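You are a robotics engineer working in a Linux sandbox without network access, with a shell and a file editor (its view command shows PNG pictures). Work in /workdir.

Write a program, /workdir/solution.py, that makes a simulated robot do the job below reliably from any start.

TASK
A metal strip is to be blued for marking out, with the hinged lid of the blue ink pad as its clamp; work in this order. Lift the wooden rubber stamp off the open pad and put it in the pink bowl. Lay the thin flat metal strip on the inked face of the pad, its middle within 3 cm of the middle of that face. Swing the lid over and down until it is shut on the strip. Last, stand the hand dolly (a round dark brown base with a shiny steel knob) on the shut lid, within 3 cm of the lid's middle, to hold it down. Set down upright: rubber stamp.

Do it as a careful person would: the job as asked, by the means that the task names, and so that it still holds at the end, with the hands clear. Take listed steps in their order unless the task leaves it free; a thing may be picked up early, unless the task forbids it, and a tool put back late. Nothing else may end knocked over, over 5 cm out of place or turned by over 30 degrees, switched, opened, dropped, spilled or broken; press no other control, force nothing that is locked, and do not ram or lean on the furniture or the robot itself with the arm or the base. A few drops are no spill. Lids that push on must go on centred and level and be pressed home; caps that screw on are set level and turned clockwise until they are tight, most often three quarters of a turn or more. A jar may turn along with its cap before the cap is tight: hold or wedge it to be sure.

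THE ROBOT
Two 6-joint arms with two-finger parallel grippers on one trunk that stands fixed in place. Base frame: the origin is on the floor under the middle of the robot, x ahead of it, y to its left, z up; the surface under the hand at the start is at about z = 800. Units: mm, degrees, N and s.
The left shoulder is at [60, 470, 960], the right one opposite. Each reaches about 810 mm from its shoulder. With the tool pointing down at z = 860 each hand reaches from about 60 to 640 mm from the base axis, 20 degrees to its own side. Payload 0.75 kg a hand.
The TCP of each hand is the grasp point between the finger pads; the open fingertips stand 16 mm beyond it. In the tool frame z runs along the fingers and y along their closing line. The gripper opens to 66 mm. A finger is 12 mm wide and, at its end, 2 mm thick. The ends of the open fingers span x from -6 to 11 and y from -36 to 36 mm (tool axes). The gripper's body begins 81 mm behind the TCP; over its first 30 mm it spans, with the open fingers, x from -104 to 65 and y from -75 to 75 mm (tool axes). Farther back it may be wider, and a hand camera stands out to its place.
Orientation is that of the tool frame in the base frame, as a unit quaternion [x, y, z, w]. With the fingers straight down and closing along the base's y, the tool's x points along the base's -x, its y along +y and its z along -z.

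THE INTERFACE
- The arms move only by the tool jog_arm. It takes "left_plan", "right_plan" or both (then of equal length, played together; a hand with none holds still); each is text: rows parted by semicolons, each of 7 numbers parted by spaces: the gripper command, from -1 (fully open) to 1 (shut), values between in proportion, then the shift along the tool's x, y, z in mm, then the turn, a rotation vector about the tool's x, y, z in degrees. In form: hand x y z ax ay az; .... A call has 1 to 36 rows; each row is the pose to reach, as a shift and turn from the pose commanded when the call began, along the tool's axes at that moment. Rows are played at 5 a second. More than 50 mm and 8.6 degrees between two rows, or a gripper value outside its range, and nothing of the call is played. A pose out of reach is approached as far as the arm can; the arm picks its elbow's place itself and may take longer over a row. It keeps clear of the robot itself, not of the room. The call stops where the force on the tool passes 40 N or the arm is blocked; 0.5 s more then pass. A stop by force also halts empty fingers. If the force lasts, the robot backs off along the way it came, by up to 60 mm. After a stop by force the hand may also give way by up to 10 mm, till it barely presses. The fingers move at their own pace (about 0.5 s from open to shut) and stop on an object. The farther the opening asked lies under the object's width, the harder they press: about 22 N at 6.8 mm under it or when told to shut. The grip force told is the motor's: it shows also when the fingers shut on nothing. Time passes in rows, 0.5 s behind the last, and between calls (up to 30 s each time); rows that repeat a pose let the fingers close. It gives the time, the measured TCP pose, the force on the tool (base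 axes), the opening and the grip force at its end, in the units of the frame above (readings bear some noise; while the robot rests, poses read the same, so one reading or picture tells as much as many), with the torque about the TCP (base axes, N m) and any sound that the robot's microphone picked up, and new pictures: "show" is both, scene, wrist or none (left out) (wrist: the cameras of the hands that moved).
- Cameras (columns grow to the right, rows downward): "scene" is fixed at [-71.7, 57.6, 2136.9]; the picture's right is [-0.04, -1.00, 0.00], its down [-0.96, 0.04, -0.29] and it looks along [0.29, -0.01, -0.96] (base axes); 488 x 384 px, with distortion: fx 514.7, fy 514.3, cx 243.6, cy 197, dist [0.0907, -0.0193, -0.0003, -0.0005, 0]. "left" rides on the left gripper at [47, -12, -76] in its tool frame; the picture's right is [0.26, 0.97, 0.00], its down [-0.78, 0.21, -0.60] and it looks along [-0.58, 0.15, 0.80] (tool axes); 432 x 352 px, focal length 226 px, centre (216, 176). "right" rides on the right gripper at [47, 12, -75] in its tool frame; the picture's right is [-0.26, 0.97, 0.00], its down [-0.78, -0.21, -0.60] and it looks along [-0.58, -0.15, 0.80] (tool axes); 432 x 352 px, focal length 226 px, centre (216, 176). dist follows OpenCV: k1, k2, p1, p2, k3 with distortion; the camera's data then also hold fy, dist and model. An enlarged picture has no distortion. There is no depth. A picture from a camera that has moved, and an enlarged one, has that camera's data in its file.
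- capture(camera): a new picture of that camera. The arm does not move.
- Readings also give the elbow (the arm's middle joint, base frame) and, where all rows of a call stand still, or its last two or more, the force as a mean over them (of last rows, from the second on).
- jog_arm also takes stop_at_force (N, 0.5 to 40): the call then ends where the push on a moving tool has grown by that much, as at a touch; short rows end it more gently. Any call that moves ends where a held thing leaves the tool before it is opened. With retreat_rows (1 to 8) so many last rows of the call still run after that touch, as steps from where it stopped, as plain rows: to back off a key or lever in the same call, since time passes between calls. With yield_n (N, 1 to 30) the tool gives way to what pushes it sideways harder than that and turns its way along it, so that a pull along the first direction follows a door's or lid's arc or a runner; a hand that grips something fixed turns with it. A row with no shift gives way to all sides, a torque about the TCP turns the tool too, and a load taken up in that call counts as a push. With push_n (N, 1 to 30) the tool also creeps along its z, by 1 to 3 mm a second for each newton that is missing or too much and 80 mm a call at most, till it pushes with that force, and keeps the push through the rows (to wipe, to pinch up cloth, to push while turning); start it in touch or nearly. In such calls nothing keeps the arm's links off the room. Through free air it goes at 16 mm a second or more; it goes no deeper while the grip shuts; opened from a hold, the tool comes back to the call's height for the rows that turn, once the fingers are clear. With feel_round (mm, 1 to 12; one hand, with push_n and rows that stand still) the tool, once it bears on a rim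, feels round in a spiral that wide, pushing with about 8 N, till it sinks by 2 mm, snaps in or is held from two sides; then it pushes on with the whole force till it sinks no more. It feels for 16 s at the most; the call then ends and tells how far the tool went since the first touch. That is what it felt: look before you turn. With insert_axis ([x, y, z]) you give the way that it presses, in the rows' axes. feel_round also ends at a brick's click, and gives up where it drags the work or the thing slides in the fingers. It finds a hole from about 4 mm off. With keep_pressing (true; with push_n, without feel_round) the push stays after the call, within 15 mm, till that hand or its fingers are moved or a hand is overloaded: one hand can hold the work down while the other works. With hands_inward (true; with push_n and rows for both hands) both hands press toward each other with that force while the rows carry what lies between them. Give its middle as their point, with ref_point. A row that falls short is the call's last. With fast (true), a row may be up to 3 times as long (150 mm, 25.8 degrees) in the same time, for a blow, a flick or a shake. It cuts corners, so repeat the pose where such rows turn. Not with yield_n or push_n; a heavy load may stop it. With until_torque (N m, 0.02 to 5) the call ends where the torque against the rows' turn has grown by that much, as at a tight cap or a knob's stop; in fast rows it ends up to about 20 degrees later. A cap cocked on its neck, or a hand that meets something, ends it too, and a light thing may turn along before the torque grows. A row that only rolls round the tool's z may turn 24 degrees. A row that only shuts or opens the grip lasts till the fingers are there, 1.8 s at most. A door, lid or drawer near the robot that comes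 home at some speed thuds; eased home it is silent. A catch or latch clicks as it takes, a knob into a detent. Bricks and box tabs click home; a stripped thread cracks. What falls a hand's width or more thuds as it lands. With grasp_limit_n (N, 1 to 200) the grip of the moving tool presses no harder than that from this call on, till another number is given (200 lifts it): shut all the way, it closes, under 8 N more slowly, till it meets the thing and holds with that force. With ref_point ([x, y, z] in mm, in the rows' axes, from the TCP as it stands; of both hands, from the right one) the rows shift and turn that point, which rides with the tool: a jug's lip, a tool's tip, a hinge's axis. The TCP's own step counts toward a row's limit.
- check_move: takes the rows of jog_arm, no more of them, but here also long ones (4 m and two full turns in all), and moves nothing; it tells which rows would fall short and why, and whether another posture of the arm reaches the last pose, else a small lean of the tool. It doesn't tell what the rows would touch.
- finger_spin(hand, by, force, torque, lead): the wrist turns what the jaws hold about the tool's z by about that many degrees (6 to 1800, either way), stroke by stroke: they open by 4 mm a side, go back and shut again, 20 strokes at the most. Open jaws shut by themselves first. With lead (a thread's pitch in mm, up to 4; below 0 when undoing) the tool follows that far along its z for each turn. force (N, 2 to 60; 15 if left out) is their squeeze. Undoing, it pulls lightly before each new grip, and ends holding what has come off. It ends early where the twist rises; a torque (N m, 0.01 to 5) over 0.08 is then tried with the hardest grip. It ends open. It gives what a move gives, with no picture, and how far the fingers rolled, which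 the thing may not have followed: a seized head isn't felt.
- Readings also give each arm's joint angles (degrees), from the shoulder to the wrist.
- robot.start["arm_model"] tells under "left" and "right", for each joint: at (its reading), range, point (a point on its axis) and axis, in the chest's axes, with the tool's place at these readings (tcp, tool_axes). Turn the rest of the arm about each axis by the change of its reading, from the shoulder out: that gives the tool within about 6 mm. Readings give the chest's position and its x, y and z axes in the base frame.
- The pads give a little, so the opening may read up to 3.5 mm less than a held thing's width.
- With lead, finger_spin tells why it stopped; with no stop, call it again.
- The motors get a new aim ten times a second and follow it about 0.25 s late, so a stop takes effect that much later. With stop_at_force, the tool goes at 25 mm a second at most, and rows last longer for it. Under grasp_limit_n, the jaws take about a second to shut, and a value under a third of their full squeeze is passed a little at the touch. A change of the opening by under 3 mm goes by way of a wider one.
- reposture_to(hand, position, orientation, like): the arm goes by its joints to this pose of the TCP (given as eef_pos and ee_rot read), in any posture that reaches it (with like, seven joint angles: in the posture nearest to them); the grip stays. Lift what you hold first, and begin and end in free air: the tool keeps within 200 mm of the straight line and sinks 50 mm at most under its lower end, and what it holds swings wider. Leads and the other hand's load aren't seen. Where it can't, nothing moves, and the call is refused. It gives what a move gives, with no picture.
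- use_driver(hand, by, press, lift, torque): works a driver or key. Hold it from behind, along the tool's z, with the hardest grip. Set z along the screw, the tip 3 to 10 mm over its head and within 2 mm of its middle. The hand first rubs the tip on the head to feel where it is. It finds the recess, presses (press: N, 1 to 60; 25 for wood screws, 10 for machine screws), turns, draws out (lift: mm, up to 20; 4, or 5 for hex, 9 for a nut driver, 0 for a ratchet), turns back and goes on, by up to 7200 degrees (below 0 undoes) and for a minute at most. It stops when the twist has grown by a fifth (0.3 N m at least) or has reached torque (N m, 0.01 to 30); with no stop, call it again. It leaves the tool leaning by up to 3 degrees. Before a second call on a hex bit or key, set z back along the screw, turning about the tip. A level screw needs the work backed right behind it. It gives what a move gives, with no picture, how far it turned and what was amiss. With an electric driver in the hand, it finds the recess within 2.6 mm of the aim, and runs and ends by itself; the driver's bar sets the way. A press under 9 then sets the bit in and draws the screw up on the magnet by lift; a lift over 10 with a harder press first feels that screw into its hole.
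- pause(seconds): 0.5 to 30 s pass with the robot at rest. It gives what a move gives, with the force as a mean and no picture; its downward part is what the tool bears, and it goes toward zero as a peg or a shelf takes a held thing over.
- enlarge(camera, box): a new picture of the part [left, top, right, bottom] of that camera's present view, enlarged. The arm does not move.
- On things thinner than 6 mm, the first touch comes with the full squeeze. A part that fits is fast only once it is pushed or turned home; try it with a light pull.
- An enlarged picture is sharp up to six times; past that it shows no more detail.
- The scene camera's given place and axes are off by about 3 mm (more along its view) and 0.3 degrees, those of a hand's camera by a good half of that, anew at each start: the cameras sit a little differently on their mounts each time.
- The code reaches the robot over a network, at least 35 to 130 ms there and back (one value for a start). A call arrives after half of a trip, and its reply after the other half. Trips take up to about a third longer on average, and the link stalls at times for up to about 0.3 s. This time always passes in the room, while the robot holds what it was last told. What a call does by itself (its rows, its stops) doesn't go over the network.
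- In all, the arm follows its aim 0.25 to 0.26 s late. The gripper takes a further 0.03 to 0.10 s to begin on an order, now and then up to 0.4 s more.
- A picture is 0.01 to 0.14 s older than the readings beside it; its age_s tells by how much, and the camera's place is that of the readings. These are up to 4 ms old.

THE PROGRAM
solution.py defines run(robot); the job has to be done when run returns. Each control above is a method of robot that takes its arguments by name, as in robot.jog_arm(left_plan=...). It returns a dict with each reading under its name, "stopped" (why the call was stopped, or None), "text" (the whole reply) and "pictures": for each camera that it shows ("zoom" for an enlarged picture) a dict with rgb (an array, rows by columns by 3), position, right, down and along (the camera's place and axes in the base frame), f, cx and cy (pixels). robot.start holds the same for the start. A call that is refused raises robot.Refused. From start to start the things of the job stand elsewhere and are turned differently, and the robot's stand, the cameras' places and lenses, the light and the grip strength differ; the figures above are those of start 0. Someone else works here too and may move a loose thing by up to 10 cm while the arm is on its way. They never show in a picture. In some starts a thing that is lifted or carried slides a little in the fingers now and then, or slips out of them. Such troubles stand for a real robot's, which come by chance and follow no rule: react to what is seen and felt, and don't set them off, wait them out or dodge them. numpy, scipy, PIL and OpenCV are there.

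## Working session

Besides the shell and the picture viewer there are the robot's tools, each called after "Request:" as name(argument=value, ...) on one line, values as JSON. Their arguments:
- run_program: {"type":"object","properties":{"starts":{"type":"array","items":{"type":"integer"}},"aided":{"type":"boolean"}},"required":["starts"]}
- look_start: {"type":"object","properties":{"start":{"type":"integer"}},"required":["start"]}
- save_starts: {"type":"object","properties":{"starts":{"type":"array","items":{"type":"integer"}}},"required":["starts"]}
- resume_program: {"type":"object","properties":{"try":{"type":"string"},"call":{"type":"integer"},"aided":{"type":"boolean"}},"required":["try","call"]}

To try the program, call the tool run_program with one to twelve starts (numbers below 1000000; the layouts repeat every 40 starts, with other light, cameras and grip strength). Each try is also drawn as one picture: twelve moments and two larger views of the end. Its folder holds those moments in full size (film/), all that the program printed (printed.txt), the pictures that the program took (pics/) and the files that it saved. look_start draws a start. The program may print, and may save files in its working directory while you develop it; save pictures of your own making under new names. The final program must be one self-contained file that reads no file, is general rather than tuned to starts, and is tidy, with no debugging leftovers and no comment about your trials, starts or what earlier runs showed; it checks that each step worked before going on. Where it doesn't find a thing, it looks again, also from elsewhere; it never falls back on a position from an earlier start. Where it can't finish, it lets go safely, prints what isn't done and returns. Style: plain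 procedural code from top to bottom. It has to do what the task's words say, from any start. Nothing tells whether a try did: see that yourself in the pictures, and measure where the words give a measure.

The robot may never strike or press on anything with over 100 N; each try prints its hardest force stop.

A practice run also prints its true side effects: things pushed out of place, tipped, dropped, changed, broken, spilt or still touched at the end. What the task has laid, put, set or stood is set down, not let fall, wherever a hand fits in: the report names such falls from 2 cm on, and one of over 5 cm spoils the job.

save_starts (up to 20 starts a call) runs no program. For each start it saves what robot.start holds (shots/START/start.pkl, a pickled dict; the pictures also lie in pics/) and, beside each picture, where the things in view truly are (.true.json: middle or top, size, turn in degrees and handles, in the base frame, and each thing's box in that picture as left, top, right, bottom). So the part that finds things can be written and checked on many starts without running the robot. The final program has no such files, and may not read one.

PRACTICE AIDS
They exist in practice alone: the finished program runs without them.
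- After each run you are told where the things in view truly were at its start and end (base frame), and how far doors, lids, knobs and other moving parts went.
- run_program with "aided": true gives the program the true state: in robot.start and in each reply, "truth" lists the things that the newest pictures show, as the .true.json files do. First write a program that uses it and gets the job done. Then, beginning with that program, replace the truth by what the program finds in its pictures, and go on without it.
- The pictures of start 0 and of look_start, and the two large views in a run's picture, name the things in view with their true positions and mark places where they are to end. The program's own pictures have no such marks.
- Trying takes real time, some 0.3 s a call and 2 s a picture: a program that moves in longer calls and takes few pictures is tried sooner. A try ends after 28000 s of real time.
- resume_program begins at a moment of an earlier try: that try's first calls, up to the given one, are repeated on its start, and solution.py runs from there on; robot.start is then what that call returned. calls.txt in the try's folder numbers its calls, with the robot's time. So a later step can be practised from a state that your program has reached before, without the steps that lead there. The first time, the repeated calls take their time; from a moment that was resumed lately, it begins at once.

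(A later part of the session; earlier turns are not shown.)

```bash
cd /workdir && cat src/3_job.py; cat dev/harness.py; cat dev/tp.py; cat solution.py
```

```text
# ---------------------------------------------------------------- looking

FACE = 13.0
BOWL_FLOOR = 4.0
GOOD_MATCH = 0.6


def note(*a):
    print(*[np.round(v, 1) if isinstance(v, (np.ndarray, np.floating)) else round(v, 2) if isinstance(v, float) else v for v in a])


def take_view(rig, camera):
    view = make_view(rig["robot"].capture(camera=camera)["pictures"][camera], rig["tint"].get(camera))
    rig["tint"].setdefault(camera, view["tint"])
    return view


def close_view(rig, wide, place):
    """An enlarged scene picture of the table around a place; its grain goes into the map."""
    height, width = wide["rgb"].shape[:2]
    half = min(190 * wide["f"][0] / np.linalg.norm(place - wide["p"]), height / 2) * np.array([width / height, 1])
    middle = np.clip(project(wide, place), half, [width, height] - half)
    reply = rig["robot"].enlarge(camera="scene", box=[int(value) for value in (*(middle - half), *(middle + half))])
    view = make_view(reply["pictures"]["zoom"], wide["tint"])
    grain, valid = grain_seen(view)
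    rig["map"][valid] = grain[valid]
    return view


def foot_height(rig, place):
    """The height of the surface on which a thing at this place would rest."""
    pad, bowl = rig["things"].get("pad"), rig["things"].get("bowl")
    if pad and (np.abs((place - pad["p"]) @ pad["R"])[:2] < (36, 55)).all():
        return TABLE + (FACE if pad["lid"] > 30 else HINGE[2] + LID_THICK)
    if bowl and flat_distance(place, bowl["p"]) < 60:
        return TABLE + BOWL_FLOOR
    return TABLE


def refit(rig, view, thing, shift=10, reaches=(8, 5, 3, 2, 2)):
    foot = TABLE if thing["kind"] in ("pad", "bowl") else foot_height(rig, thing["p"])
    return fit(view, dict(thing, p=np.r_[thing["p"][:2], foot]), slack_of(thing["kind"], shift), reaches)


def survey(rig, closely):
    """Park the hands and find all things with the scene camera, the named ones in enlarged pictures."""
    for hand in HANDS:
        park(rig, hand)
    wide = take_view(rig, "scene")
    for kind in ("pad", "bowl", "stamp", "strip", "dolly"):
        thing = search(wide, kind, TABLE)
        if thing:
            thing = refit(rig, wide, thing)
            if kind in closely:
                thing = refit(rig, close_view(rig, wide, thing["p"]), thing)
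            note("  scene", kind, thing["p"], heading(thing["R"][:, 0]), thing["lid"], thing["match"])
        if thing and thing["match"] > GOOD_MATCH:
            rig["things"][kind] = thing
        else:
            rig["things"].pop(kind, None)


def hand_view(rig, hand, locate=True):
    """A picture from the hand's camera, with its true place; that also corrects the tool's pose."""
    arm, view = rig[hand], take_view(rig, hand)
    p, R = read_pose(rig, hand)
    lever, axes = view["p"] - p, view["R"]
    view = dict(view, p=p + arm["shift"] + arm["twist"] @ lever, R=arm["twist"] @ axes)
    located = locate and locate_camera(rig["map"], view)
    if located:
        arm["twist"] = located["R"] @ axes.T
        arm["shift"] = located["p"] - arm["twist"] @ lever - p
    if locate: note("  locate", hand, located and located["support"], arm["shift"], turn_of(arm["twist"]))
    return located or view


# ---------------------------------------------------------------- picking and placing

WIDTH = {"stamp": 28.0, "dolly": 36.0, "strip": 16.0}


def azimuth_to(rig, hand, place):
    return heading(place - rig[hand]["shoulder"])


def grip_pose(thing, R, along=0.0):
    """The tool's pose with axes R that grips the thing."""
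    if thing["kind"] == "strip":
        lean = abs(R[2, 0])
        tip = R @ [0.5 + 5.5 * np.clip(-R[2, 0] / 0.25, -1, 1), 0, TIP]
        lowest = TIP * R[2, 2] - 6 * lean
        return np.r_[(thing["p"] + thing["R"][:, 1] * along - tip)[:2], thing["p"][2] - lowest], R
    return thing["p"] + thing["R"] @ GRIP_POINT[thing["kind"]] - R[:, 2] * 4, R


def stand_off(pose, distance):
    """A pose back along the fingers and above the given one."""
    return pose[0] + (UP - pose[1][:, 2]) / np.linalg.norm(UP - pose[1][:, 2]) * distance, pose[1]


def raised(pose, height):
    return pose[0] + UP * height, pose[1]


def plan_knob(rig, kind, goal):
    """The hand and the lean, the same at both ends, that carry an upright thing to its goal."""
    thing, bodies, points = rig["things"][kind], obstacles(rig, [kind]), gripper_points(OPEN - 10)
    plans = []
    for hand in HANDS:
        for lean in range(0, 66, 4):
            for aside in (0, -20, 20):
                take = grip_pose(thing, tool_axes(azimuth_to(rig, hand, thing["p"]) + aside, lean))
                put = grip_pose(dict(thing, p=goal), tool_axes(azimuth_to(rig, hand, goal), lean))
                cost = lean + abs(aside) / 3 + strain(rig[hand], [take, stand_off(take, 60), raised(take, 50),
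                                                                  put, raised(put, 60)])
                if np.isfinite(cost):
                    cost += crowding(min(clearance(bodies, points, pose) for pose in (take, put)))
                    plans.append({"cost": cost, "hand": hand, "take": take[1], "put": put[1], "along": 0.0,
                                  "opening": OPEN})
    return min((plan for plan in plans if np.isfinite(plan["cost"])), key=lambda plan: plan["cost"], default=None)


def plan_strip(rig, goal):
    """The hand and the grip across the strip's width that carry it to its goal."""
    strip, bodies, points = rig["things"]["strip"], obstacles(rig, ["strip"]), gripper_points(36)
    plans = []
    for hand in HANDS:
        radial = azimuth_to(rig, hand, strip["p"])
        for side in (90, -90):
            azimuth = heading(strip["R"][:, 0]) + side
            if abs((azimuth - radial + 180) % 360 - 180) > 110:
                continue
            for lean in range(0, 56, 4):
                for along in (0.0, -8.0, 8.0):
                    take = grip_pose(strip, tool_axes(azimuth, lean), along)
                    cost = lean + abs(along) + strain(rig[hand], [take, stand_off(take, 70)])
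                    if not np.isfinite(cost):
                        continue
                    cost += crowding(min(clearance(bodies, points, pose) for pose in (take, stand_off(take, 35))))
                    for extra in range(0, 28, 4):
                        put = grip_pose(dict(strip, p=goal), tool_axes(azimuth_to(rig, hand, goal), lean + extra))
                        plans.append({"cost": cost + extra * 0.6 + strain(rig[hand], [put, raised(put, 40)]),
                                      "hand": hand, "take": take[1], "put": put[1], "along": along, "opening": 36.0})
    return min((plan for plan in plans if np.isfinite(plan["cost"])), key=lambda plan: plan["cost"], default=None)


def approach(rig, hand, pose):
    """Come to a pose from above, over everything on the table."""
    rise = max(0.0, TABLE + 150 - pose[0][2])
    inward = (rig[hand]["shoulder"] - pose[0]) * [1, 1, 0]
    above = pose[0] + UP * rise + inward / np.linalg.norm(inward) * (10 + rise * 0.3), pose[1]
    return settle(rig, hand, pose, 5, 30, [above])


def pick(rig, kind, plan):
    """Grip a thing, correcting by the hand's camera on the way down. True if the fingers hold it."""
    hand, thing = plan["hand"], rig["things"][kind]
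    note("pick", kind, hand, plan["cost"], "lean", np.degrees(np.arccos(-plan["take"][2, 2])), np.degrees(np.arccos(-plan["put"][2, 2])), plan["along"])
    rig[hand]["opening"] = OPEN
    if not approach(rig, hand, stand_off(grip_pose(thing, plan["take"], plan["along"]), 70)):
        return False
    seen = refit(rig, hand_view(rig, hand), thing, 15, (14, 8, 5, 3, 2))
    note("  hand", seen["p"] - thing["p"], seen["match"])
    if seen["match"] < GOOD_MATCH:
        return False
    rig[hand]["opening"] = plan["opening"]
    hover = 10 if kind == "strip" else 0
    for _ in range(3):
        pose = raised(grip_pose(seen, plan["take"], plan["along"]), hover)
        if not settle(rig, hand, pose, 2, 12):
            return False
        thing = seen
        seen = fit(hand_view(rig, hand, False), thing, [8, 8, 3, 0, 0, 0 if kind == "dolly" else 10, 0], (14, 8, 5, 3, 2))
        miss = raised(grip_pose(seen, plan["take"], plan["along"]), hover)[0] - tool_pose(rig, hand)[0]
        note("  near", seen["p"] - thing["p"], seen["match"], "miss", miss)
        if seen["match"] < GOOD_MATCH:
            return False
        if np.hypot(*miss[:2]) < 2.5 and abs(miss[2]) < 4:
            break
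    if kind == "strip":
        z = tool_pose(rig, hand)[0][2]
        note("  touch", touch_down(rig, hand, 22), z - tool_pose(rig, hand)[0][2], miss[2])
    width = set_fingers(rig, hand, 0.0, 4)
    note("  width", width, rig["now"][hand + "_gripper_force"])
    p, R = tool_pose(rig, hand)
    rig["held"] = dict(seen, p=R.T @ (seen["p"] - p) * [1, 0, 1], R=R.T @ seen["R"])
    return -6 < width - WIDTH[kind] < 4


def in_hand(rig, hand):
    p, R = tool_pose(rig, hand)
    return dict(rig["held"], p=p + R @ rig["held"]["p"], R=R @ rig["held"]["R"])


def check_hold(rig, hand, view):
    """Measure how the thing now sits in the fingers. True if it is still there."""
    before = in_hand(rig, hand)
    seen = fit(view, before, [4, 4, 4, 6, 6, 6, 0], (12, 8, 5, 3, 2))
    p, R = tool_pose(rig, hand)
    g = GRIP_POINT[seen["kind"]]
    note("  hold", R.T @ (seen["p"] + seen["R"] @ g - before["p"] - before["R"] @ g), R.T @ turn_of(seen["R"] @ before["R"].T), seen["match"], rig["now"][hand + "_width"])
    if seen["match"] > GOOD_MATCH:
        rig["held"] = dict(seen, p=R.T @ (seen["p"] - p), R=R.T @ seen["R"])
    return rig["now"][hand + "_width"] > WIDTH[seen["kind"]] / 2


def carry_path(rig, hand, start, end):
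    """Poses from start to end that pass as low as is safe over the things on the table."""
    held = rig["held"]
    load = np.vstack([points for _, points in parts_of(held)])
    points = np.vstack([gripper_points(WIDTH[held["kind"]]), load, (load + np.roll(load, 1, 0)) / 2])
    bodies = obstacles(rig, [held["kind"]])
    path = [start] + between(start, end, 15)
    heights = []
    for p, R in path:
        rise = 0.0
        while clearance(bodies, points, (p + UP * rise, R)) < 14 and rise < 150:
            rise += 4
        heights.append(p[2] + rise)
    return [(np.r_[p[:2], max(heights[max(0, i - 1):i + 2])], R) for i, (p, R) in enumerate(path)]


def put_pose(rig, goal, R):
    """The tool's pose with axes R that brings the held thing's middle over the goal, resting on it."""
    held = dict(rig["held"], p=R @ rig["held"]["p"], R=R @ rig["held"]["R"])
    lowest = min(points[:, 2].min() for _, points in parts_of(held)) - 4 * (held["kind"] == "stamp")
    return goal - np.r_[held["p"][:2], lowest], R


def goal_of(rig, kind):
    if kind == "stamp":
        return rig["things"]["bowl"]["p"] + UP * BOWL_FLOOR
    return rig["things"]["pad"]["p"] + UP * (FACE if kind == "strip" else HINGE[2] + LID_THICK) - rig["things"]["pad"]["R"][:, 0] * 6 * (kind == "strip")


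def place(rig, kind, plan):
    """Carry the held thing to its goal, set it down and let go."""
    hand, base = plan["hand"], "bowl" if kind == "stamp" else "pad"
    move(rig, hand, [raised(tool_pose(rig, hand), 22)], 8)
    if not check_hold(rig, hand, hand_view(rig, hand, False)):
        return False
    above = raised(put_pose(rig, goal_of(rig, kind), plan["put"]), 62 if kind == "stamp" else 30)
    path = carry_path(rig, hand, tool_pose(rig, hand), above)
    move(rig, hand, path, 20)
    view = hand_view(rig, hand)
    if not check_hold(rig, hand, view):
        return False
    seen = refit(rig, view, rig["things"][base], 15, (14, 8, 5, 3, 2))
    note("  base", seen["p"] - rig["things"][base]["p"], seen["match"])
    if seen["match"] > GOOD_MATCH:
        rig["things"][base] = seen
    pose = put_pose(rig, goal_of(rig, kind), plan["put"])
    settle(rig, hand, raised(pose, 8), 3, 10, [(np.r_[pose[0][:2], tool_pose(rig, hand)[0][2]], pose[1])])
    note("  touch", touch_down(rig, hand, 20), tool_pose(rig, hand)[0] - pose[0], "upright", in_hand(rig, hand)["R"][:, 2] * 57)
    check_hold(rig, hand, hand_view(rig, hand, False))
    set_fingers(rig, hand, WIDTH[kind] + (14 if kind == "strip" else 26), 4)
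    return True


def withdraw(rig, hand):
    if rig["now"][hand + "_width"] < 10:
        set_fingers(rig, hand, 30)
    move(rig, hand, [stand_off(tool_pose(rig, hand), 65)], 15)
    rig[hand]["opening"] = OPEN


# ---------------------------------------------------------------- the lid

def lid_path(pad, R, side):
    """Tool poses in which the shut fingers get behind the lid's top edge and follow it down."""
    fingers = R[:, 2] @ pad["R"]
    parallel = 90 - np.degrees(np.arctan2(fingers[0], -fingers[2]))
    poses = []
    for angle, gap in [(pad["lid"], 16)] + [(angle, 6) for angle in np.r_[pad["lid"]:6:-6, 6]]:
        edge = on_lid(pad, [-LID_LENGTH, side, LID_THICK], angle)
        tip = edge + pad["R"] @ turn([0, min(angle, parallel), 0]) @ [16, 0, gap]
        poses.append((tip - R[:, 2] * (TIP - 4), R))
    return poses


def plan_lid(rig):
    pad, bodies, points = rig["things"]["pad"], obstacles(rig, ["pad", "strip"]), gripper_points(0)
    plans = []
    for hand in HANDS:
        for side in (-28, 28):
            for lean in range(0, 56, 4):
                for aside in (0, -20, 20):
                    R = tool_axes(azimuth_to(rig, hand, pad["p"]) + aside, lean)
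                    path = lid_path(pad, R, side)
                    forward_lean = np.degrees(np.arcsin(R[:, 2] @ pad["R"][:, 0]))
                    cost = lean / 2 + max(0, forward_lean) + abs(aside) / 8
                    cost += strain(rig[hand], [stand_off(path[0], 35), *path[::4]])
                    if np.isfinite(cost):
                        cost += crowding(min(clearance(bodies, points, pose) for pose in path[::-3]))
                        plans.append({"cost": cost, "hand": hand, "R": R, "side": side})
    return min((plan for plan in plans if np.isfinite(plan["cost"])), key=lambda plan: plan["cost"], default=None)


def shut_lid(rig, plan):
    hand, pad = plan["hand"], rig["things"]["pad"]
    note("lid", hand, plan["cost"], "lean", np.degrees(np.arccos(-plan["R"][2, 2])), heading(-plan["R"][:, 0]), plan["side"])
    rig[hand]["opening"] = OPEN
    approach(rig, hand, stand_off(lid_path(pad, plan["R"], plan["side"])[0], 75))
    seen = refit(rig, hand_view(rig, hand), pad, 15, (14, 8, 5, 3, 2))
    note("  hand", seen["p"] - pad["p"], seen["lid"], seen["match"])
    path = lid_path(seen, plan["R"], plan["side"])
    set_fingers(rig, hand, 0.0)
    settle(rig, hand, path[0], 2.5, 12, [stand_off(path[0], 35)])
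    for k in range(1, len(path), 5):
        move(rig, hand, path[k:k + 5], 5)
        v = hand_view(rig, hand, False)
        note("  at", tool_pose(rig, hand)[0] - path[k:k + 5][-1][0], [l for l in rig["now"]["text"].split("\n") if "sound" in l or "hear" in l])
    note("  touch", touch_down(rig, hand, 25), tool_pose(rig, hand)[0] - path[-1][0])
    move(rig, hand, [stand_off(tool_pose(rig, hand), 50)], 15)
    rig[hand]["opening"] = OPEN


def run(robot):
    rig = make_rig(robot)
    survey(rig, ("pad", "bowl"))
    plan = plan_knob(rig, "stamp", goal_of(rig, "stamp"))
    if pick(rig, "stamp", plan):
        place(rig, "stamp", plan)
    withdraw(rig, plan["hand"])
    survey(rig, ("pad", "strip"))
    plan = plan_strip(rig, goal_of(rig, "strip"))
    if pick(rig, "strip", plan):
        place(rig, "strip", plan)
    withdraw(rig, plan["hand"])
    survey(rig, ("pad",))
    shut_lid(rig, plan_lid(rig))
    survey(rig, ("pad", "dolly"))
    plan = plan_knob(rig, "dolly", goal_of(rig, "dolly"))
    if pick(rig, "dolly", plan):
        place(rig, "dolly", plan)
    withdraw(rig, plan["hand"])
    survey(rig, ("pad",))
import pickle,io,contextlib,traceback,numpy as np,sys
np.set_printoptions(suppress=True,linewidth=200)
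class Spy:
    def __init__(s,r): s.r=r; s.log=[('start',{},r.start)]; s.start=r.start; s.Refused=r.Refused
    def __getattr__(s,n):
        f=getattr(s.r,n)
        def g(**k):
            o=f(**k); s.log.append((n,k,o))
            if o.get('stopped'): print('!! stopped',len(s.log)-1,o['stopped'])
            for l in o['text'].split('\n'):
                if n=='jog_arm' and not l.startswith(('clock','left_','right_','chest')) and 'joints allow' not in l: print('!!',len(s.log)-1,l[:170])
            return o
        return g
def go(robot,extra=None):
    spy=Spy(robot); ns={'SPY':spy}
    src=''.join(open(f'/workdir/src/{f}').read() for f in ('1_vision.py','2_motion.py','3_job.py'))
    open('all.py','w').write(src)
    with open('debug.txt','w') as f, contextlib.redirect_stdout(f):
        try:
            exec(compile(src,'all.py','exec'),ns)
            if extra: exec(extra,ns)
            ns['run'](spy)
        except Exception: traceback.print_exc(file=f); traceback.print_exc(limit=-1)
    pickle.dump(spy.log,open('log.pkl','wb'))
import sys,json,pickle,time,types
for f in ('1_vision.py','2_motion.py','3_job.py'): exec(open('src/'+f).read())
np.set_printoptions(suppress=True,linewidth=200,precision=1)
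L=lambda R:int(round(np.degrees(np.arccos(-R[2,2]))))
for s in map(int,sys.argv[1:]):
    S=pickle.load(open(f'shots/{s}/start.pkl','rb')); T={t['name']:t.get('centre',t.get('top')) for t in json.load(open(f'shots/{s}/pics/000_scene.true.json'))['things']}
    rig=make_rig(types.SimpleNamespace(start=S)); t0=time.time()
    for k,n,z in (('pad','ink pad',800),('stamp','rubber stamp',813),('strip','aluminium offcut',800),('dolly','hand dolly',800),('bowl','pink bowl',800)):
        rig['things'][k]=make_thing(k,[*T[n][:2],z],lid=120.6)
    o=f'{s:2d}'
    def sh(p): return ' None' if p is None else f" {p['hand'][0]} c{p['cost']:3.0f} "+(f"{L(p['take']):2d}/{L(p['put']):2d}" if 'take' in p else f"{L(p['R'])} {p['side']}")
    o+=' stamp'+sh(plan_knob(rig,'stamp',goal_of(rig,'stamp'))); rig['things']['stamp']['p']=goal_of(rig,'stamp')
    o+=' | strip'+sh(plan_strip(rig,goal_of(rig,'strip'))); rig['things']['strip']['p']=goal_of(rig,'strip')
    o+=' | lid'+sh(plan_lid(rig)); rig['things']['pad']['lid']=0
    o+=' | dolly'+sh(plan_knob(rig,'dolly',goal_of(rig,'dolly')))
    print(o,f'{time.time()-t0:.1f}s')
import sys; sys.path.insert(0,'/workdir/dev')
import harness
def run(robot): harness.go(robot)
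```

```bash
cd /workdir && cat src/1_vision.py
```

```text
"""Blue a metal strip in the ink pad: stamp into the bowl, strip onto the pad, lid shut, dolly on top.

The scene camera finds the things and maps the table's grain. The hand cameras are located on
that map, which tells where the soft arms truly are. Units are mm, degrees and N, in the base frame.
"""
import cv2
import numpy as np
from scipy.optimize import least_squares
from scipy.spatial import ConvexHull
from scipy.spatial.transform import Rotation

TABLE = 800.0
UP = np.array([0.0, 0.0, 1.0])
MAP_CORNER, MAP_SIZE = (120, -480), (760, 1000)


# ---------------------------------------------------------------- shapes

def turn(vector):
    """Rotation matrix of a rotation vector in degrees."""
    return Rotation.from_rotvec(np.asarray(vector, float), degrees=True).as_matrix()


def turn_of(matrix):
    return Rotation.from_matrix(matrix).as_rotvec(degrees=True)


def heading(vector):
    return np.degrees(np.arctan2(vector[1], vector[0]))


def flat_distance(a, b):
    return float(np.hypot(a[0] - b[0], a[1] - b[1]))


def box(xs, ys, zs):
    return np.array([[x, y, z] for x in xs for y in ys for z in zs], float)


def turned(*profile):
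    """Points of a convex body of revolution, from (radius, height) pairs."""
    a = np.radians(np.arange(0, 360, 15))
    return np.vstack([np.c_[r * np.cos(a), r * np.sin(a), np.full(len(a), z)] for r, z in profile])


# Each thing is a list of convex parts (colour, points), with its origin in the middle of its foot.
SHAPES = {
    "stamp": [("orange", box((-14.5, 14.5), (-30.5, 30.5), (4, 21))),
              ("orange", turned((9, 21), (6.5, 38))),
              ("orange", turned((6.5, 38), (8, 49))),
              ("orange", turned((8, 49), (12.5, 57), (14, 63), (12.5, 70), (7.5, 75), (0, 76.5)))],
    "dolly": [("brown", turned((30, 0), (30, 14), (26, 18))),
              ("brown", turned((13, 18), (13, 38))),
              ("steel", turned((13, 38), (18, 46), (18, 53), (12, 61), (0, 63)))],
    "strip": [("steel", box((-8, 8), (-25, 25), (0, 3)))],
    "bowl": [("pink", turned((48, 0), (83, 56)))],
    "pad": [("blue", box((-34, 34), (-53, 53), (11, 13)))],
}
GRIP_POINT = {"stamp": UP * 62, "dolly": UP * 49, "strip": UP * 0, "bowl": UP * 0, "pad": UP * 0}
HIDDEN_BY = {"stamp": ("black", "pink"), "dolly": ("black",), "strip": ("black", "blue", "brown"),
             "bowl": ("black", "orange", "blue"), "pad": ("orange", "steel", "brown")}
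HINGE = np.array([37.0, 0.0, 11.0])
LID_LENGTH, LID_THICK = 73.0, 9.0
LID = box((-71, -3), (-53, 53), (LID_THICK - 2, LID_THICK))


def make_thing(kind, place, axes=np.eye(3), lid=0.0):
    return {"kind": kind, "p": np.array(place, float), "R": axes, "lid": lid}


def on_lid(pad, points, angle=None):
    """Base coordinates of points given from the hinge, in the axes of the shut lid."""
    swing = turn([0, pad["lid"] if angle is None else angle, 0])
    return pad["p"] + (HINGE + np.asarray(points, float) @ swing.T) @ pad["R"].T


def parts_of(thing):
    parts = [(colour, thing["p"] + points @ thing["R"].T) for colour, points in SHAPES[thing["kind"]]]
    if thing["kind"] == "pad":
        parts.append(("blue", on_lid(thing, LID)))
    return parts


# ---------------------------------------------------------------- pictures

# Mean and spread of (log brightness, log red/green, log blue/green), relative to the table's wood.
COLOURS = {
    "wood": ((-0.10, 0.00, 0.00), (0.45, 0.035, 0.04)),
    "blue": ((-1.05, -0.35, 0.80), (0.45, 0.12, 0.22)),
    "brown": ((-1.10, 0.15, 0.06), (0.35, 0.07, 0.08)),
    "orange": ((-0.20, 0.10, -0.16), (0.40, 0.05, 0.06)),
    "pink": ((0.25, 0.04, 0.22), (0.30, 0.07, 0.045)),
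    "steel": ((0.20, -0.15, 0.20), (0.45, 0.04, 0.06)),
    "black": ((-1.45, -0.14, 0.20), (0.35, 0.09, 0.12)),
}


def make_view(picture, tint=None):
    """A picture's camera, its colours relative to the wood, and each pixel's colour class."""
    logs = np.log(cv2.GaussianBlur(picture["rgb"].astype(np.float32), (0, 0), 0.7) + 6)
    tone = np.dstack([logs[..., 1], logs[..., 0] - logs[..., 1], logs[..., 2] - logs[..., 1]])
    woody = (tone[..., 0] > 4.1) & (tone[..., 1] > 0.08) & (tone[..., 1] < 0.45) & (tone[..., 2] < -0.13)
    if tint is not None:
        woody &= np.linalg.norm(tone[..., 1:] - tint, axis=-1) < 0.08
    if woody.sum() > 300:
        wood = np.median(tone[woody], axis=0)
    else:
        wood = np.r_[4.9, (0.2, -0.29) if tint is None else tint]
    tone = (tone - wood).astype(np.float32)
    odds = {name: (1 + (((tone - np.float32(mean)) / np.float32(spread)) ** 2).sum(-1) / 8) ** -5.5
            for name, (mean, spread) in COLOURS.items()}
    total = sum(odds.values()) + 1e-7
    axes = np.array([picture["right"], picture["down"], picture["along"]], float).T
    return {"p": np.array(picture["position"], float), "R": Rotation.from_matrix(axes).as_matrix(),
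            "f": np.array([picture["f"], picture.get("fy", picture["f"])]),
            "centre": np.array([picture["cx"], picture["cy"]]) - 0.5, "dist": picture.get("dist"),
            "rgb": picture["rgb"], "tone": tone, "tint": wood[1:],
            "is": {name: value / total for name, value in odds.items()}}


def project(view, points):
    """Pixels of base points; those behind the camera land far outside the picture."""
    local = (points - view["p"]) @ view["R"]
    xy = np.where(local[..., 2:] > 5, local[..., :2] / np.maximum(local[..., 2:], 5), 20.0)
    if view["dist"] is not None:
        k1, k2, p1, p2, k3 = view["dist"]
        x, y = xy[..., 0], xy[..., 1]
        r2 = np.minimum(x * x + y * y, 1.0)
        tangential = np.stack([2 * p1 * x * y + p2 * (r2 + 2 * x * x), p1 * (r2 + 2 * y * y) + 2 * p2 * x * y], -1)
        xy = xy * (1 + r2 * (k1 + r2 * (k2 + r2 * k3)))[..., None] + tangential
    return xy * view["f"] + view["centre"]


def sample(image, pixels):
    return cv2.remap(image, pixels.astype(np.float32), None, cv2.INTER_LINEAR)


def in_picture(view, pixels, margin=0):
    size = np.array(view["rgb"].shape[1::-1])
    return ((pixels >= margin) & (pixels <= size - 1 - margin)).all(-1)


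def level_grid(corner, size, step, height):
    x, y = np.meshgrid(corner[0] + np.arange(0, size[0], step), corner[1] + np.arange(0, size[1], step))
    return np.dstack([x, y, np.full(x.shape, float(height))])


# ---------------------------------------------------------------- finding things

def outline(view, thing):
    """Points along the thing's visible outline: (base points, outward normals in pixels, part numbers)."""
    parts = parts_of(thing)
    hulls = []
    for colour, points in parts:
        pixels = project(view, points)
        order = cv2.convexHull(pixels.astype(np.float32), returnPoints=False).ravel()
        sides = np.roll(pixels[order], -1, 0) - pixels[order]
        lengths = np.linalg.norm(sides, axis=1) + 1e-9
        normals = np.c_[sides[:, 1], -sides[:, 0]] / lengths[:, None]
        hulls.append((points[order], pixels[order], normals, lengths))
    spacing = max(1.5, sum(hull[3].sum() for hull in hulls) / 200)
    depth = [np.linalg.norm(points.mean(0) - view["p"]) for colour, points in parts]
    result = []
    for i, (corners, pixels, normals, lengths) in enumerate(hulls):
        ends = np.cumsum(lengths)
        along = np.arange(spacing / 2, ends[-1], spacing)
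        side = np.searchsorted(ends, along)
        share = (1 - (ends[side] - along) / lengths[side])[:, None]
        points = corners[side] * (1 - share) + np.roll(corners, -1, 0)[side] * share
        seen = np.ones(len(points), bool)
        beyond = project(view, points) + normals[side]
        for j, other in enumerate(hulls):
            if j != i and (parts[j][0] == parts[i][0] or depth[j] < depth[i]):
                seen &= ((beyond[:, None] - other[1]) * other[2]).sum(-1).max(1) > 0
        result.append((points[seen], normals[side][seen], np.full(seen.sum(), i)))
    return [np.concatenate(column) for column in zip(*result)]


def edges_near(view, thing, reach):
    """For each outline point in the picture, the best edge within reach (pixels) of it."""
    points, normals, part = outline(view, thing)
    pixels = project(view, points)
    keep = in_picture(view, pixels, 3)
    if keep.sum() < 8:
        return None
    points, normals, part, pixels = points[keep], normals[keep], part[keep], pixels[keep]
    steps = np.arange(-reach - 3, reach + 3.25, 0.5)
    lines = pixels[:, None] + steps[:, None] * normals[:, None]
    tone = sample(view["tone"], lines) / np.float32([0.35, 0.1, 0.1])
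    own = np.zeros(lines.shape[:2], np.float32)
    for i, (colour, _) in enumerate(parts_of(thing)):
        if (part == i).any():
            own[part == i] = sample(view["is"][colour], lines[part == i])
    change = np.linalg.norm(tone[:, 8:-4] - tone[:, 4:-8], axis=-1)
    inner = (own[:, :-12] + own[:, 2:-10]) / 2
    outer = (own[:, 12:] + own[:, 10:-2]) / 2
    strength = change / (change + 0.7) * np.sqrt(inner * (1 - outer))
    offsets = steps[6:-6]
    best = np.argmax(strength * (change + 0.1) ** 0.5 * np.exp(-0.5 * (offsets / (reach + 1)) ** 2), axis=1)
    hidden = sum(sample(view["is"][colour], lines[:, :1])[:, 0] for colour in HIDDEN_BY[thing["kind"]])
    return {"points": points, "normals": normals, "part": part, "offset": offsets[best],
            "strength": strength[np.arange(len(best)), best], "hidden": hidden, "framed": keep.mean(),
            "around": lines[:, -1:]}


def silhouette(view, thing):
    mask = np.zeros(view["rgb"].shape[:2], np.uint8)
    for _, points in parts_of(thing):
        cv2.fillConvexPoly(mask, cv2.convexHull(project(view, points).round().astype(np.int32)), 1)
    return mask > 0


def match_of(view, thing):
    """How well the picture bears out the thing's pose, from 0 to 1."""
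    edges = edges_near(view, thing, 1)
    if edges is None:
        return 0.0
    on_edge = np.minimum(edges["strength"] / 0.5, 1)
    counts = 1 - edges["hidden"] * (1 - on_edge)
    shown = counts.mean() * edges["framed"]
    match = on_edge.sum() / (counts.sum() + 1e-6) * (0.75 + 0.25 * shown) * min(1.0, shown / 0.5)
    if thing["kind"] == "strip":
        beside = sum(sample(view["is"][colour], edges["around"]) for colour in ("wood", "blue", "pink", "brown"))
        match *= min(1.0, beside.mean() / 0.7)
    if thing["kind"] == "pad":
        blue = view["is"]["blue"] > 0.6
        covered = cv2.dilate(silhouette(view, thing).astype(np.uint8), np.ones((3, 3))) > 0
        near = silhouette(view, make_thing("pad", thing["p"], thing["R"] * [3, 2, 1]))
        match *= ((blue & covered).sum() / ((blue & (near | covered)).sum() + 1)) ** 2
    return float(match)


def fit(view, thing, slack, reaches=(8, 5, 3, 2, 2)):
    """Move the thing's outline onto the picture's edges, and rate the match.

    slack tells how far x, y, z, the turns about them and the lid's angle may be off.
    """
    slack = np.maximum(np.array(slack, float), 1e-3)
    thing, moved = dict(thing), np.zeros(7)
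    for reach in reaches:
        edges = edges_near(view, thing, reach)
        if edges is None:
            break
        points, offsets = edges["points"], edges["offset"]
        pivot = thing["R"] @ GRIP_POINT[thing["kind"]]
        swing = np.cross(thing["R"][:, 1], np.radians(points - on_lid(thing, [0, 0, 0])))
        motions = np.array([*np.broadcast_to(np.eye(3)[:, None], (3, *points.shape)),
                            *[np.cross(axis, np.radians(points - thing["p"] - pivot)) for axis in np.eye(3)],
                            swing * (edges["part"] == 1)[:, None]])
        slopes = ((project(view, points + motions) - project(view, points)) * edges["normals"]).sum(-1).T
        step = np.zeros(7)
        for _ in range(4):
            weight = edges["strength"] ** 2 / (1 + ((offsets - slopes @ step) / (0.35 * reach)) ** 2) / reach
            step = np.linalg.solve(slopes.T @ (slopes * weight[:, None]) + np.diag(slack ** -2.0),
                                   slopes.T @ (weight * offsets) - moved / slack ** 2)
        moved += step
        thing["p"] = thing["p"] + step[:3] + pivot - turn(step[3:6]) @ pivot
        thing["R"] = turn(step[3:6]) @ thing["R"]
        thing["lid"] = float(np.clip(thing["lid"] + step[6], 0, 170))
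    return dict(thing, match=match_of(view, thing))


def spots(view, colour, height, radius, count):
    """The places on the table where a patch of this colour and size stands out most."""
    grid = level_grid(MAP_CORNER, MAP_SIZE, 3, height)
    shown = sample(view["is"][colour], project(view, grid))
    response = cv2.GaussianBlur(shown, (0, 0), radius / 6) - cv2.GaussianBlur(shown, (0, 0), radius / 2)
    peaks = np.argwhere((response >= cv2.dilate(response, np.ones((9, 9)))) & (response > 0.04))
    peaks = sorted(map(tuple, peaks), key=lambda peak: -response[peak])
    return [grid[peak][:2] for peak in peaks[:count]]


def guesses(view, kind, foot):
    """Poses in which a thing of this kind, standing at height foot, might be in the view."""
    if kind == "bowl":
        return [make_thing(kind, [*xy, foot]) for xy in spots(view, "pink", foot + 50, 90, 3)]
    if kind == "dolly":
        return [make_thing(kind, [*xy, foot]) for xy in
                spots(view, "brown", foot + 15, 40, 4) + spots(view, "steel", foot + 52, 18, 8)]
    if kind == "strip":
        return [make_thing(kind, [*xy, foot], turn(UP * yaw))
                for xy in spots(view, "steel", foot + 3, 16, 14) for yaw in range(0, 180, 30)]
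    if kind == "stamp":
        return [make_thing(kind, [*xy, foot], turn(UP * yaw))
                for xy in spots(view, "orange", foot + 30, 28, 3) for yaw in range(0, 180, 30)]
    return [make_thing(kind, np.r_[xy, foot] - turn(UP * yaw)[:, 0] * back, turn(UP * yaw), lid)
            for xy in spots(view, "blue", foot + 25, 80, 1) for yaw in range(0, 360, 20)
            for lid, back in ((0, 0), (60, 0), (120, 15), (120, 30))]


def slack_of(kind, shift):
    """How a thing that rests on a level surface is free to differ from a guess."""
    return [shift, shift, 0, 0, 0, 0 if kind in ("bowl", "dolly") else 25, 30 if kind == "pad" else 0]


def search(view, kind, foot):
    """The best match for a thing of this kind anywhere in the view, or None."""
    found = [fit(view, guess, slack_of(kind, 30), (10, 6, 3)) for guess in guesses(view, kind, foot)]
    found = sorted(found, key=lambda thing: -thing["match"])[:4]
    found = [fit(view, thing, slack_of(kind, 10), (3, 2, 2)) for thing in found]
    return max(found, key=lambda thing: thing["match"], default=None)


# ---------------------------------------------------------------- locating a hand camera

MAP_GRID = level_grid(MAP_CORNER, MAP_SIZE, 1, TABLE)


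def grain_seen(view):
    """The table's grain as the view shows it, on the map's grid, and where that is valid."""
    bare = (view["is"]["wood"] > 0.3).astype(np.uint8)
    bare = cv2.erode(cv2.morphologyEx(bare, cv2.MORPH_CLOSE, np.ones((7, 7))), np.ones((7, 7)))
    pixels = project(view, MAP_GRID)
    rays = MAP_GRID - view["p"]
    sharp = (rays ** 2).sum(-1) / np.abs(rays[..., 2]) < 3.3 * view["f"][0]
    valid = (sample(bare.astype(np.float32), pixels) > 0.99) & sharp
    level = np.log(sample(view["rgb"].astype(np.float32).sum(-1), pixels) + 10)
    weight = valid.astype(np.float32)
    fine, coarse = (cv2.GaussianBlur(level * weight, (0, 0), width) / (cv2.GaussianBlur(weight, (0, 0), width) + 1e-3)
                    for width in (1, 4))
    return np.clip(fine - coarse, -0.12, 0.12) * weight, valid


def match_patches(grain_map, view, reach):
    """Table points as the view places them, where the map has them, and how sure each axis is."""
    grain, valid = grain_seen(view)
    half, seen, mapped, sure = 18, [], [], []
    usable = (cv2.blur(np.float32(valid), (37, 37)) > 0.65) & (cv2.blur(np.float32(grain_map != 0), (37, 37)) > 0.5)
    edge = half + reach
    for y, x in np.argwhere(usable[edge:-edge:12, edge:-edge:12]) * 12 + edge:
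        score = cv2.matchTemplate(grain_map[y - edge:y + edge + 1, x - edge:x + edge + 1],
                                  grain[y - half:y + half + 1, x - half:x + half + 1], cv2.TM_CCORR_NORMED)
        _, top, _, (i, j) = cv2.minMaxLoc(score)
        if top > 0.4 and 0 < min(i, j) and max(i, j) < 2 * reach:
            before = np.array([score[j, i - 1], score[j - 1, i]])
            after = np.array([score[j, i + 1], score[j + 1, i]])
            bend = 2 * top - before - after + 1e-6
            seen.append(MAP_GRID[y, x])
            mapped.append(MAP_GRID[y, x, :2] + [i - reach, j - reach] + (after - before) / (2 * bend))
            sure.append(np.minimum(np.sqrt(bend / 0.1), 1))
    return np.array(seen), np.array(mapped), np.array(sure)


def locate_camera(grain_map, view):
    """The view with its camera moved to where its grain fits the map, or None."""
    moved = np.zeros(6)
    located = view
    for reach, scales in ((28, (10, 4, 2)), (8, (1.5, 0.5)), (4, (1.0, 0.5))):
        seen, mapped, sure = match_patches(grain_map, located, reach)
        if len(seen) < 15:
            return None
        rays = (seen - located["p"]) @ located["R"]

        def misses(change):
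            place, way = view["p"] + change[:3], rays @ (turn(change[3:]) @ view["R"]).T
            return ((place + way * (TABLE - place[2]) / way[:, 2:])[:, :2] - mapped) * sure

        for scale in scales:
            prior = scale / np.array([30, 30, 30, 10, 10, 10])
            moved = least_squares(lambda change: np.r_[misses(change).ravel(), change * prior],
                                  moved, loss="cauchy", f_scale=scale).x
        located = dict(view, p=view["p"] + moved[:3], R=turn(moved[3:]) @ view["R"])
        agree = np.linalg.norm(misses(moved), axis=1) < 0.7
    trusted = agree.sum() >= 25 and agree.mean() > 0.6
    plausible = np.linalg.norm(moved[:3]) < 30 and np.linalg.norm(moved[3:]) < 9
    return dict(located, support=int(agree.sum())) if trusted and plausible else None
```

```bash
cd /workdir && sed -i 's/np.arccos(-R\[2,2\])/np.arccos(np.clip(-R[2,2],-1,1))/' dev/tp.py && python3 dev/tp.py $(seq 0 39)
```

```text
 0 stamp r c 32 32/32 | strip l c  0  0/ 0 | lid l c  0 0 28 | dolly l c  0  0/ 0 0.3s
 1 stamp r c 59 48/48 | strip l c  0  0/ 0 | lid l c 25 20 28 | dolly l c  6  4/ 4 0.3s
 2 stamp r c 37 36/36 | strip l c 43 36/48 | lid r c 70 48 -28 | dolly r c 42 32/32 0.2s
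 3 stamp r c 24 24/24 | strip l c  0  0/ 0 | lid l c  0 0 -28 | dolly l c  0  0/ 0 0.4s
 4 stamp r c 50 48/48 | strip l c 10  0/16 | lid l c 40 40 28 | dolly r c 52 44/44 0.2s
 5 stamp l c114 64/64 | strip l c  0  0/ 0 | lid l c 18 12 28 | dolly l c 13 12/12 0.3s
 6 stamp l c119 60/60 | strip l c 28 28/28 | lid l c 80 52 28 | dolly l c 33 28/28 0.2s
 7 stamp r c 40 40/40 | strip l c  0  0/ 0 | lid l c 19 16 28 | dolly l c  4  4/ 4 0.3s
 8 stamp r c 15 12/12 | strip l c  0  0/ 0 | lid l c  3 0 28 | dolly l c  0  0/ 0 0.5s
 9 stamp r c 34 32/32 | strip l c 24 24/24 | lid l c 40 40 28 | dolly l c 24 24/24 0.3s
10 stamp r c 32 32/32 | strip l c 10  0/16 | lid r c 26 28 -28 | dolly r c 16 16/16 0.3s
11 stamp r c 37 36/36 | strip l c 24 24/24 | lid l c 36 36 28 | dolly r c 51 40/40 0.2s
12 stamp r c 44 40/40 | strip l c  0  0/ 0 | lid l c  0 0 28 | dolly l c  0  0/ 0 0.3s
13 stamp r c 20 20/20 | strip l c  1  0/ 0 | lid l c 14 16 28 | dolly r c  8  8/ 8 0.4s
14 stamp r c 12 12/12 | strip l c  8  8/ 8 | lid l c 21 24 28 | dolly r c 12 12/12 0.4s
15 stamp r c 53 44/44 | strip l c  2  0/ 4 | lid l c 26 24 28 | dolly l c 11  8/ 8 0.3s
16 stamp r c 32 32/32 | strip l c  0  0/ 0 | lid l c 13 12 28 | dolly r c 22 20/20 0.4s
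17 stamp r c 32 32/32 | strip l c  0  0/ 0 | lid l c  0 0 28 | dolly l c  0  0/ 0 0.4s
18 stamp r c 53 44/44 | strip l c 60  8/24 | lid l c 52 52 28 | dolly l c 28 28/28 0.2s
19 stamp r c  0  0/ 0 | strip l c  0  0/ 0 | lid l c  0 0 28 | dolly r c  0  0/ 0 0.5s
20 stamp l c 49 40/40 | strip l c  0  0/ 0 | lid l c  0 0 -28 | dolly l c  0  0/ 0 0.3s
21 stamp r c 44 44/44 | strip l c  0  0/ 0 | lid l c 10 8 28 | dolly l c 52 40/40 0.3s
22 stamp r c 30 28/28 | strip l c 22  8/32 | lid r c 33 28 -28 | dolly r c 16 16/16 0.3s
23 stamp r c 36 36/36 | strip l c  5  0/ 8 | lid l c 28 28 28 | dolly l c 44 40/40 0.3s
24 stamp r c 12 12/12 | strip l c  0  0/ 0 | lid l c  0 0 28 | dolly r c 12 12/12 0.4s
25 stamp r c 24 24/24 | strip l c  0  0/ 0 | lid l c  0 0 -28 | dolly l c 13 12/12 0.4s
26 stamp r c 40 40/40 | strip None | lid r c 68 48 -28 | dolly r c 42 32/32 0.2s
27 stamp r c  0  0/ 0 | strip l c  0  0/ 0 | lid l c  0 0 28 | dolly r c  0  0/ 0 0.5s
28 stamp r c 66 44/44 | strip l c  0  0/ 0 | lid l c  5 4 28 | dolly l c  8  8/ 8 0.3s
29 stamp r c 22 20/20 | strip l c  0  0/ 0 | lid l c 13 12 28 | dolly l c 21 20/20 0.4s
30 stamp r c  4  4/ 4 | strip l c  0  0/ 0 | lid l c  8 8 28 | dolly r c  0  0/ 0 0.4s
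31 stamp r c 32 32/32 | strip l c  0  0/ 0 | lid l c  5 4 28 | dolly l c 16 16/16 0.4s
32 stamp r c 19 16/16 | strip l c  1  0/ 0 | lid l c 15 16 28 | dolly r c 12 12/12 0.4s
33 stamp r c  0  0/ 0 | strip l c  0  0/ 0 | lid l c  0 0 28 | dolly r c 12  0/ 0 0.5s
34 stamp r c 36 36/36 | strip l c 67 44/44 | lid r c 38 28 -28 | dolly r c 18 16/16 0.2s
35 stamp r c 44 44/44 | strip l c 40 36/36 | lid l c 46 44 28 | dolly r c 55 44/44 0.2s
36 stamp r c  6  4/ 4 | strip l c  0  0/ 0 | lid l c  0 0 -28 | dolly r c  8  8/ 8 0.5s
37 stamp r c 18 16/16 | strip l c  0  0/ 0 | lid l c  0 0 28 | dolly r c 16 16/16 0.4s
38 stamp r c 48 48/48 | strip l c 38  0/24 | lid l c 53 52 28 | dolly l c 52 44/44 0.2s
39 stamp r c 20 20/20 | strip l c  2  0/ 4 | lid r c 15 16 -28 | dolly r c  8  8/ 8 0.4s
```

Request:
run_program(starts=[3,0])

```text
start 3: the program ran to its end; ended at 133 s after 108 calls; force stops 0; side effects: none; picture: runs/006_start3/film.png
truly, at the start (base frame, mm): rubber stamp middle [341.0, 100.0, 851.0], turned -90.0 degrees; pink bowl top [514.0, -37.0, 804.0], turned 56.0 degrees; aluminium offcut middle [471.0, 213.0, 801.0], turned -90.0 degrees; ink pad middle [351.0, 100.0, 806.0], turned -90.0 degrees; ink pad lid middle [412.0, 100.0, 841.0], turned to 120.6 degrees (shut 0.0, open 170.0); hand dolly middle [303.0, -28.0, 831.0], turned -83.0 degrees; pink bowl middle [514.0, -37.0, 828.0], turned 56.0 degrees; wood chip middle [501.0, 270.0, 802.0], turned -90.0 degrees
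truly, at the end (base frame, mm): rubber stamp middle [506.0, -34.0, 842.0], turned -109.0 degrees; ink pad middle [334.0, 101.0, 806.0], turned -94.0 degrees; ink pad lid middle [334.0, 101.0, 817.0], turned to 0.6 degrees (shut 0.0, open 170.0); hand dolly middle [333.0, 100.0, 850.0], turned -73.0 degrees; wood chip middle [501.0, 270.0, 802.0], turned -90.0 degrees
truly, parts that move: ink pad lid turns from 0 (shut) to 170 (open) degrees: 120.6 at the start, 0.2 to 123.8 on the way, 0.6 at the end

start 0: the program ran to its end; ended at 147 s after 114 calls; force stops 0; side effects: ink pad was pushed out of place; picture: runs/006_start0/film.png
truly, at the start (base frame, mm): rubber stamp middle [390.0, 107.0, 851.0], turned -90.0 degrees; pink bowl top [531.0, -192.0, 804.0], turned 115.0 degrees; aluminium offcut middle [311.0, 246.0, 801.0], turned -90.0 degrees; ink pad middle [400.0, 107.0, 806.0], turned -90.0 degrees; ink pad lid middle [461.0, 107.0, 841.0], turned to 120.6 degrees (shut 0.0, open 170.0); hand dolly middle [286.0, 45.0, 831.0], turned 48.0 degrees; wood chip middle [550.0, 277.0, 802.0], turned -90.0 degrees; pink bowl middle [531.0, -192.0, 828.0], turned 115.0 degrees
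truly, at the end (base frame, mm): rubber stamp middle [525.0, -188.0, 842.0], turned -120.0 degrees; pink bowl top [532.0, -191.0, 804.0], turned 115.0 degrees; aluminium offcut middle [324.0, 52.0, 817.0], turned -14.0 degrees; ink pad middle [310.0, 34.0, 814.0], turned -48.0 degrees; ink pad lid middle [365.0, 84.0, 803.0], turned to 170.0 degrees (shut 0.0, open 170.0); hand dolly middle [366.0, 81.0, 836.0], turned 45.0 degrees; wood chip middle [550.0, 277.0, 802.0], turned -90.0 degrees
truly, parts that move: ink pad lid turns from 0 (shut) to 170 (open) degrees: 120.6 at the start, 120.6 to 170 on the way, 170 at the end
```

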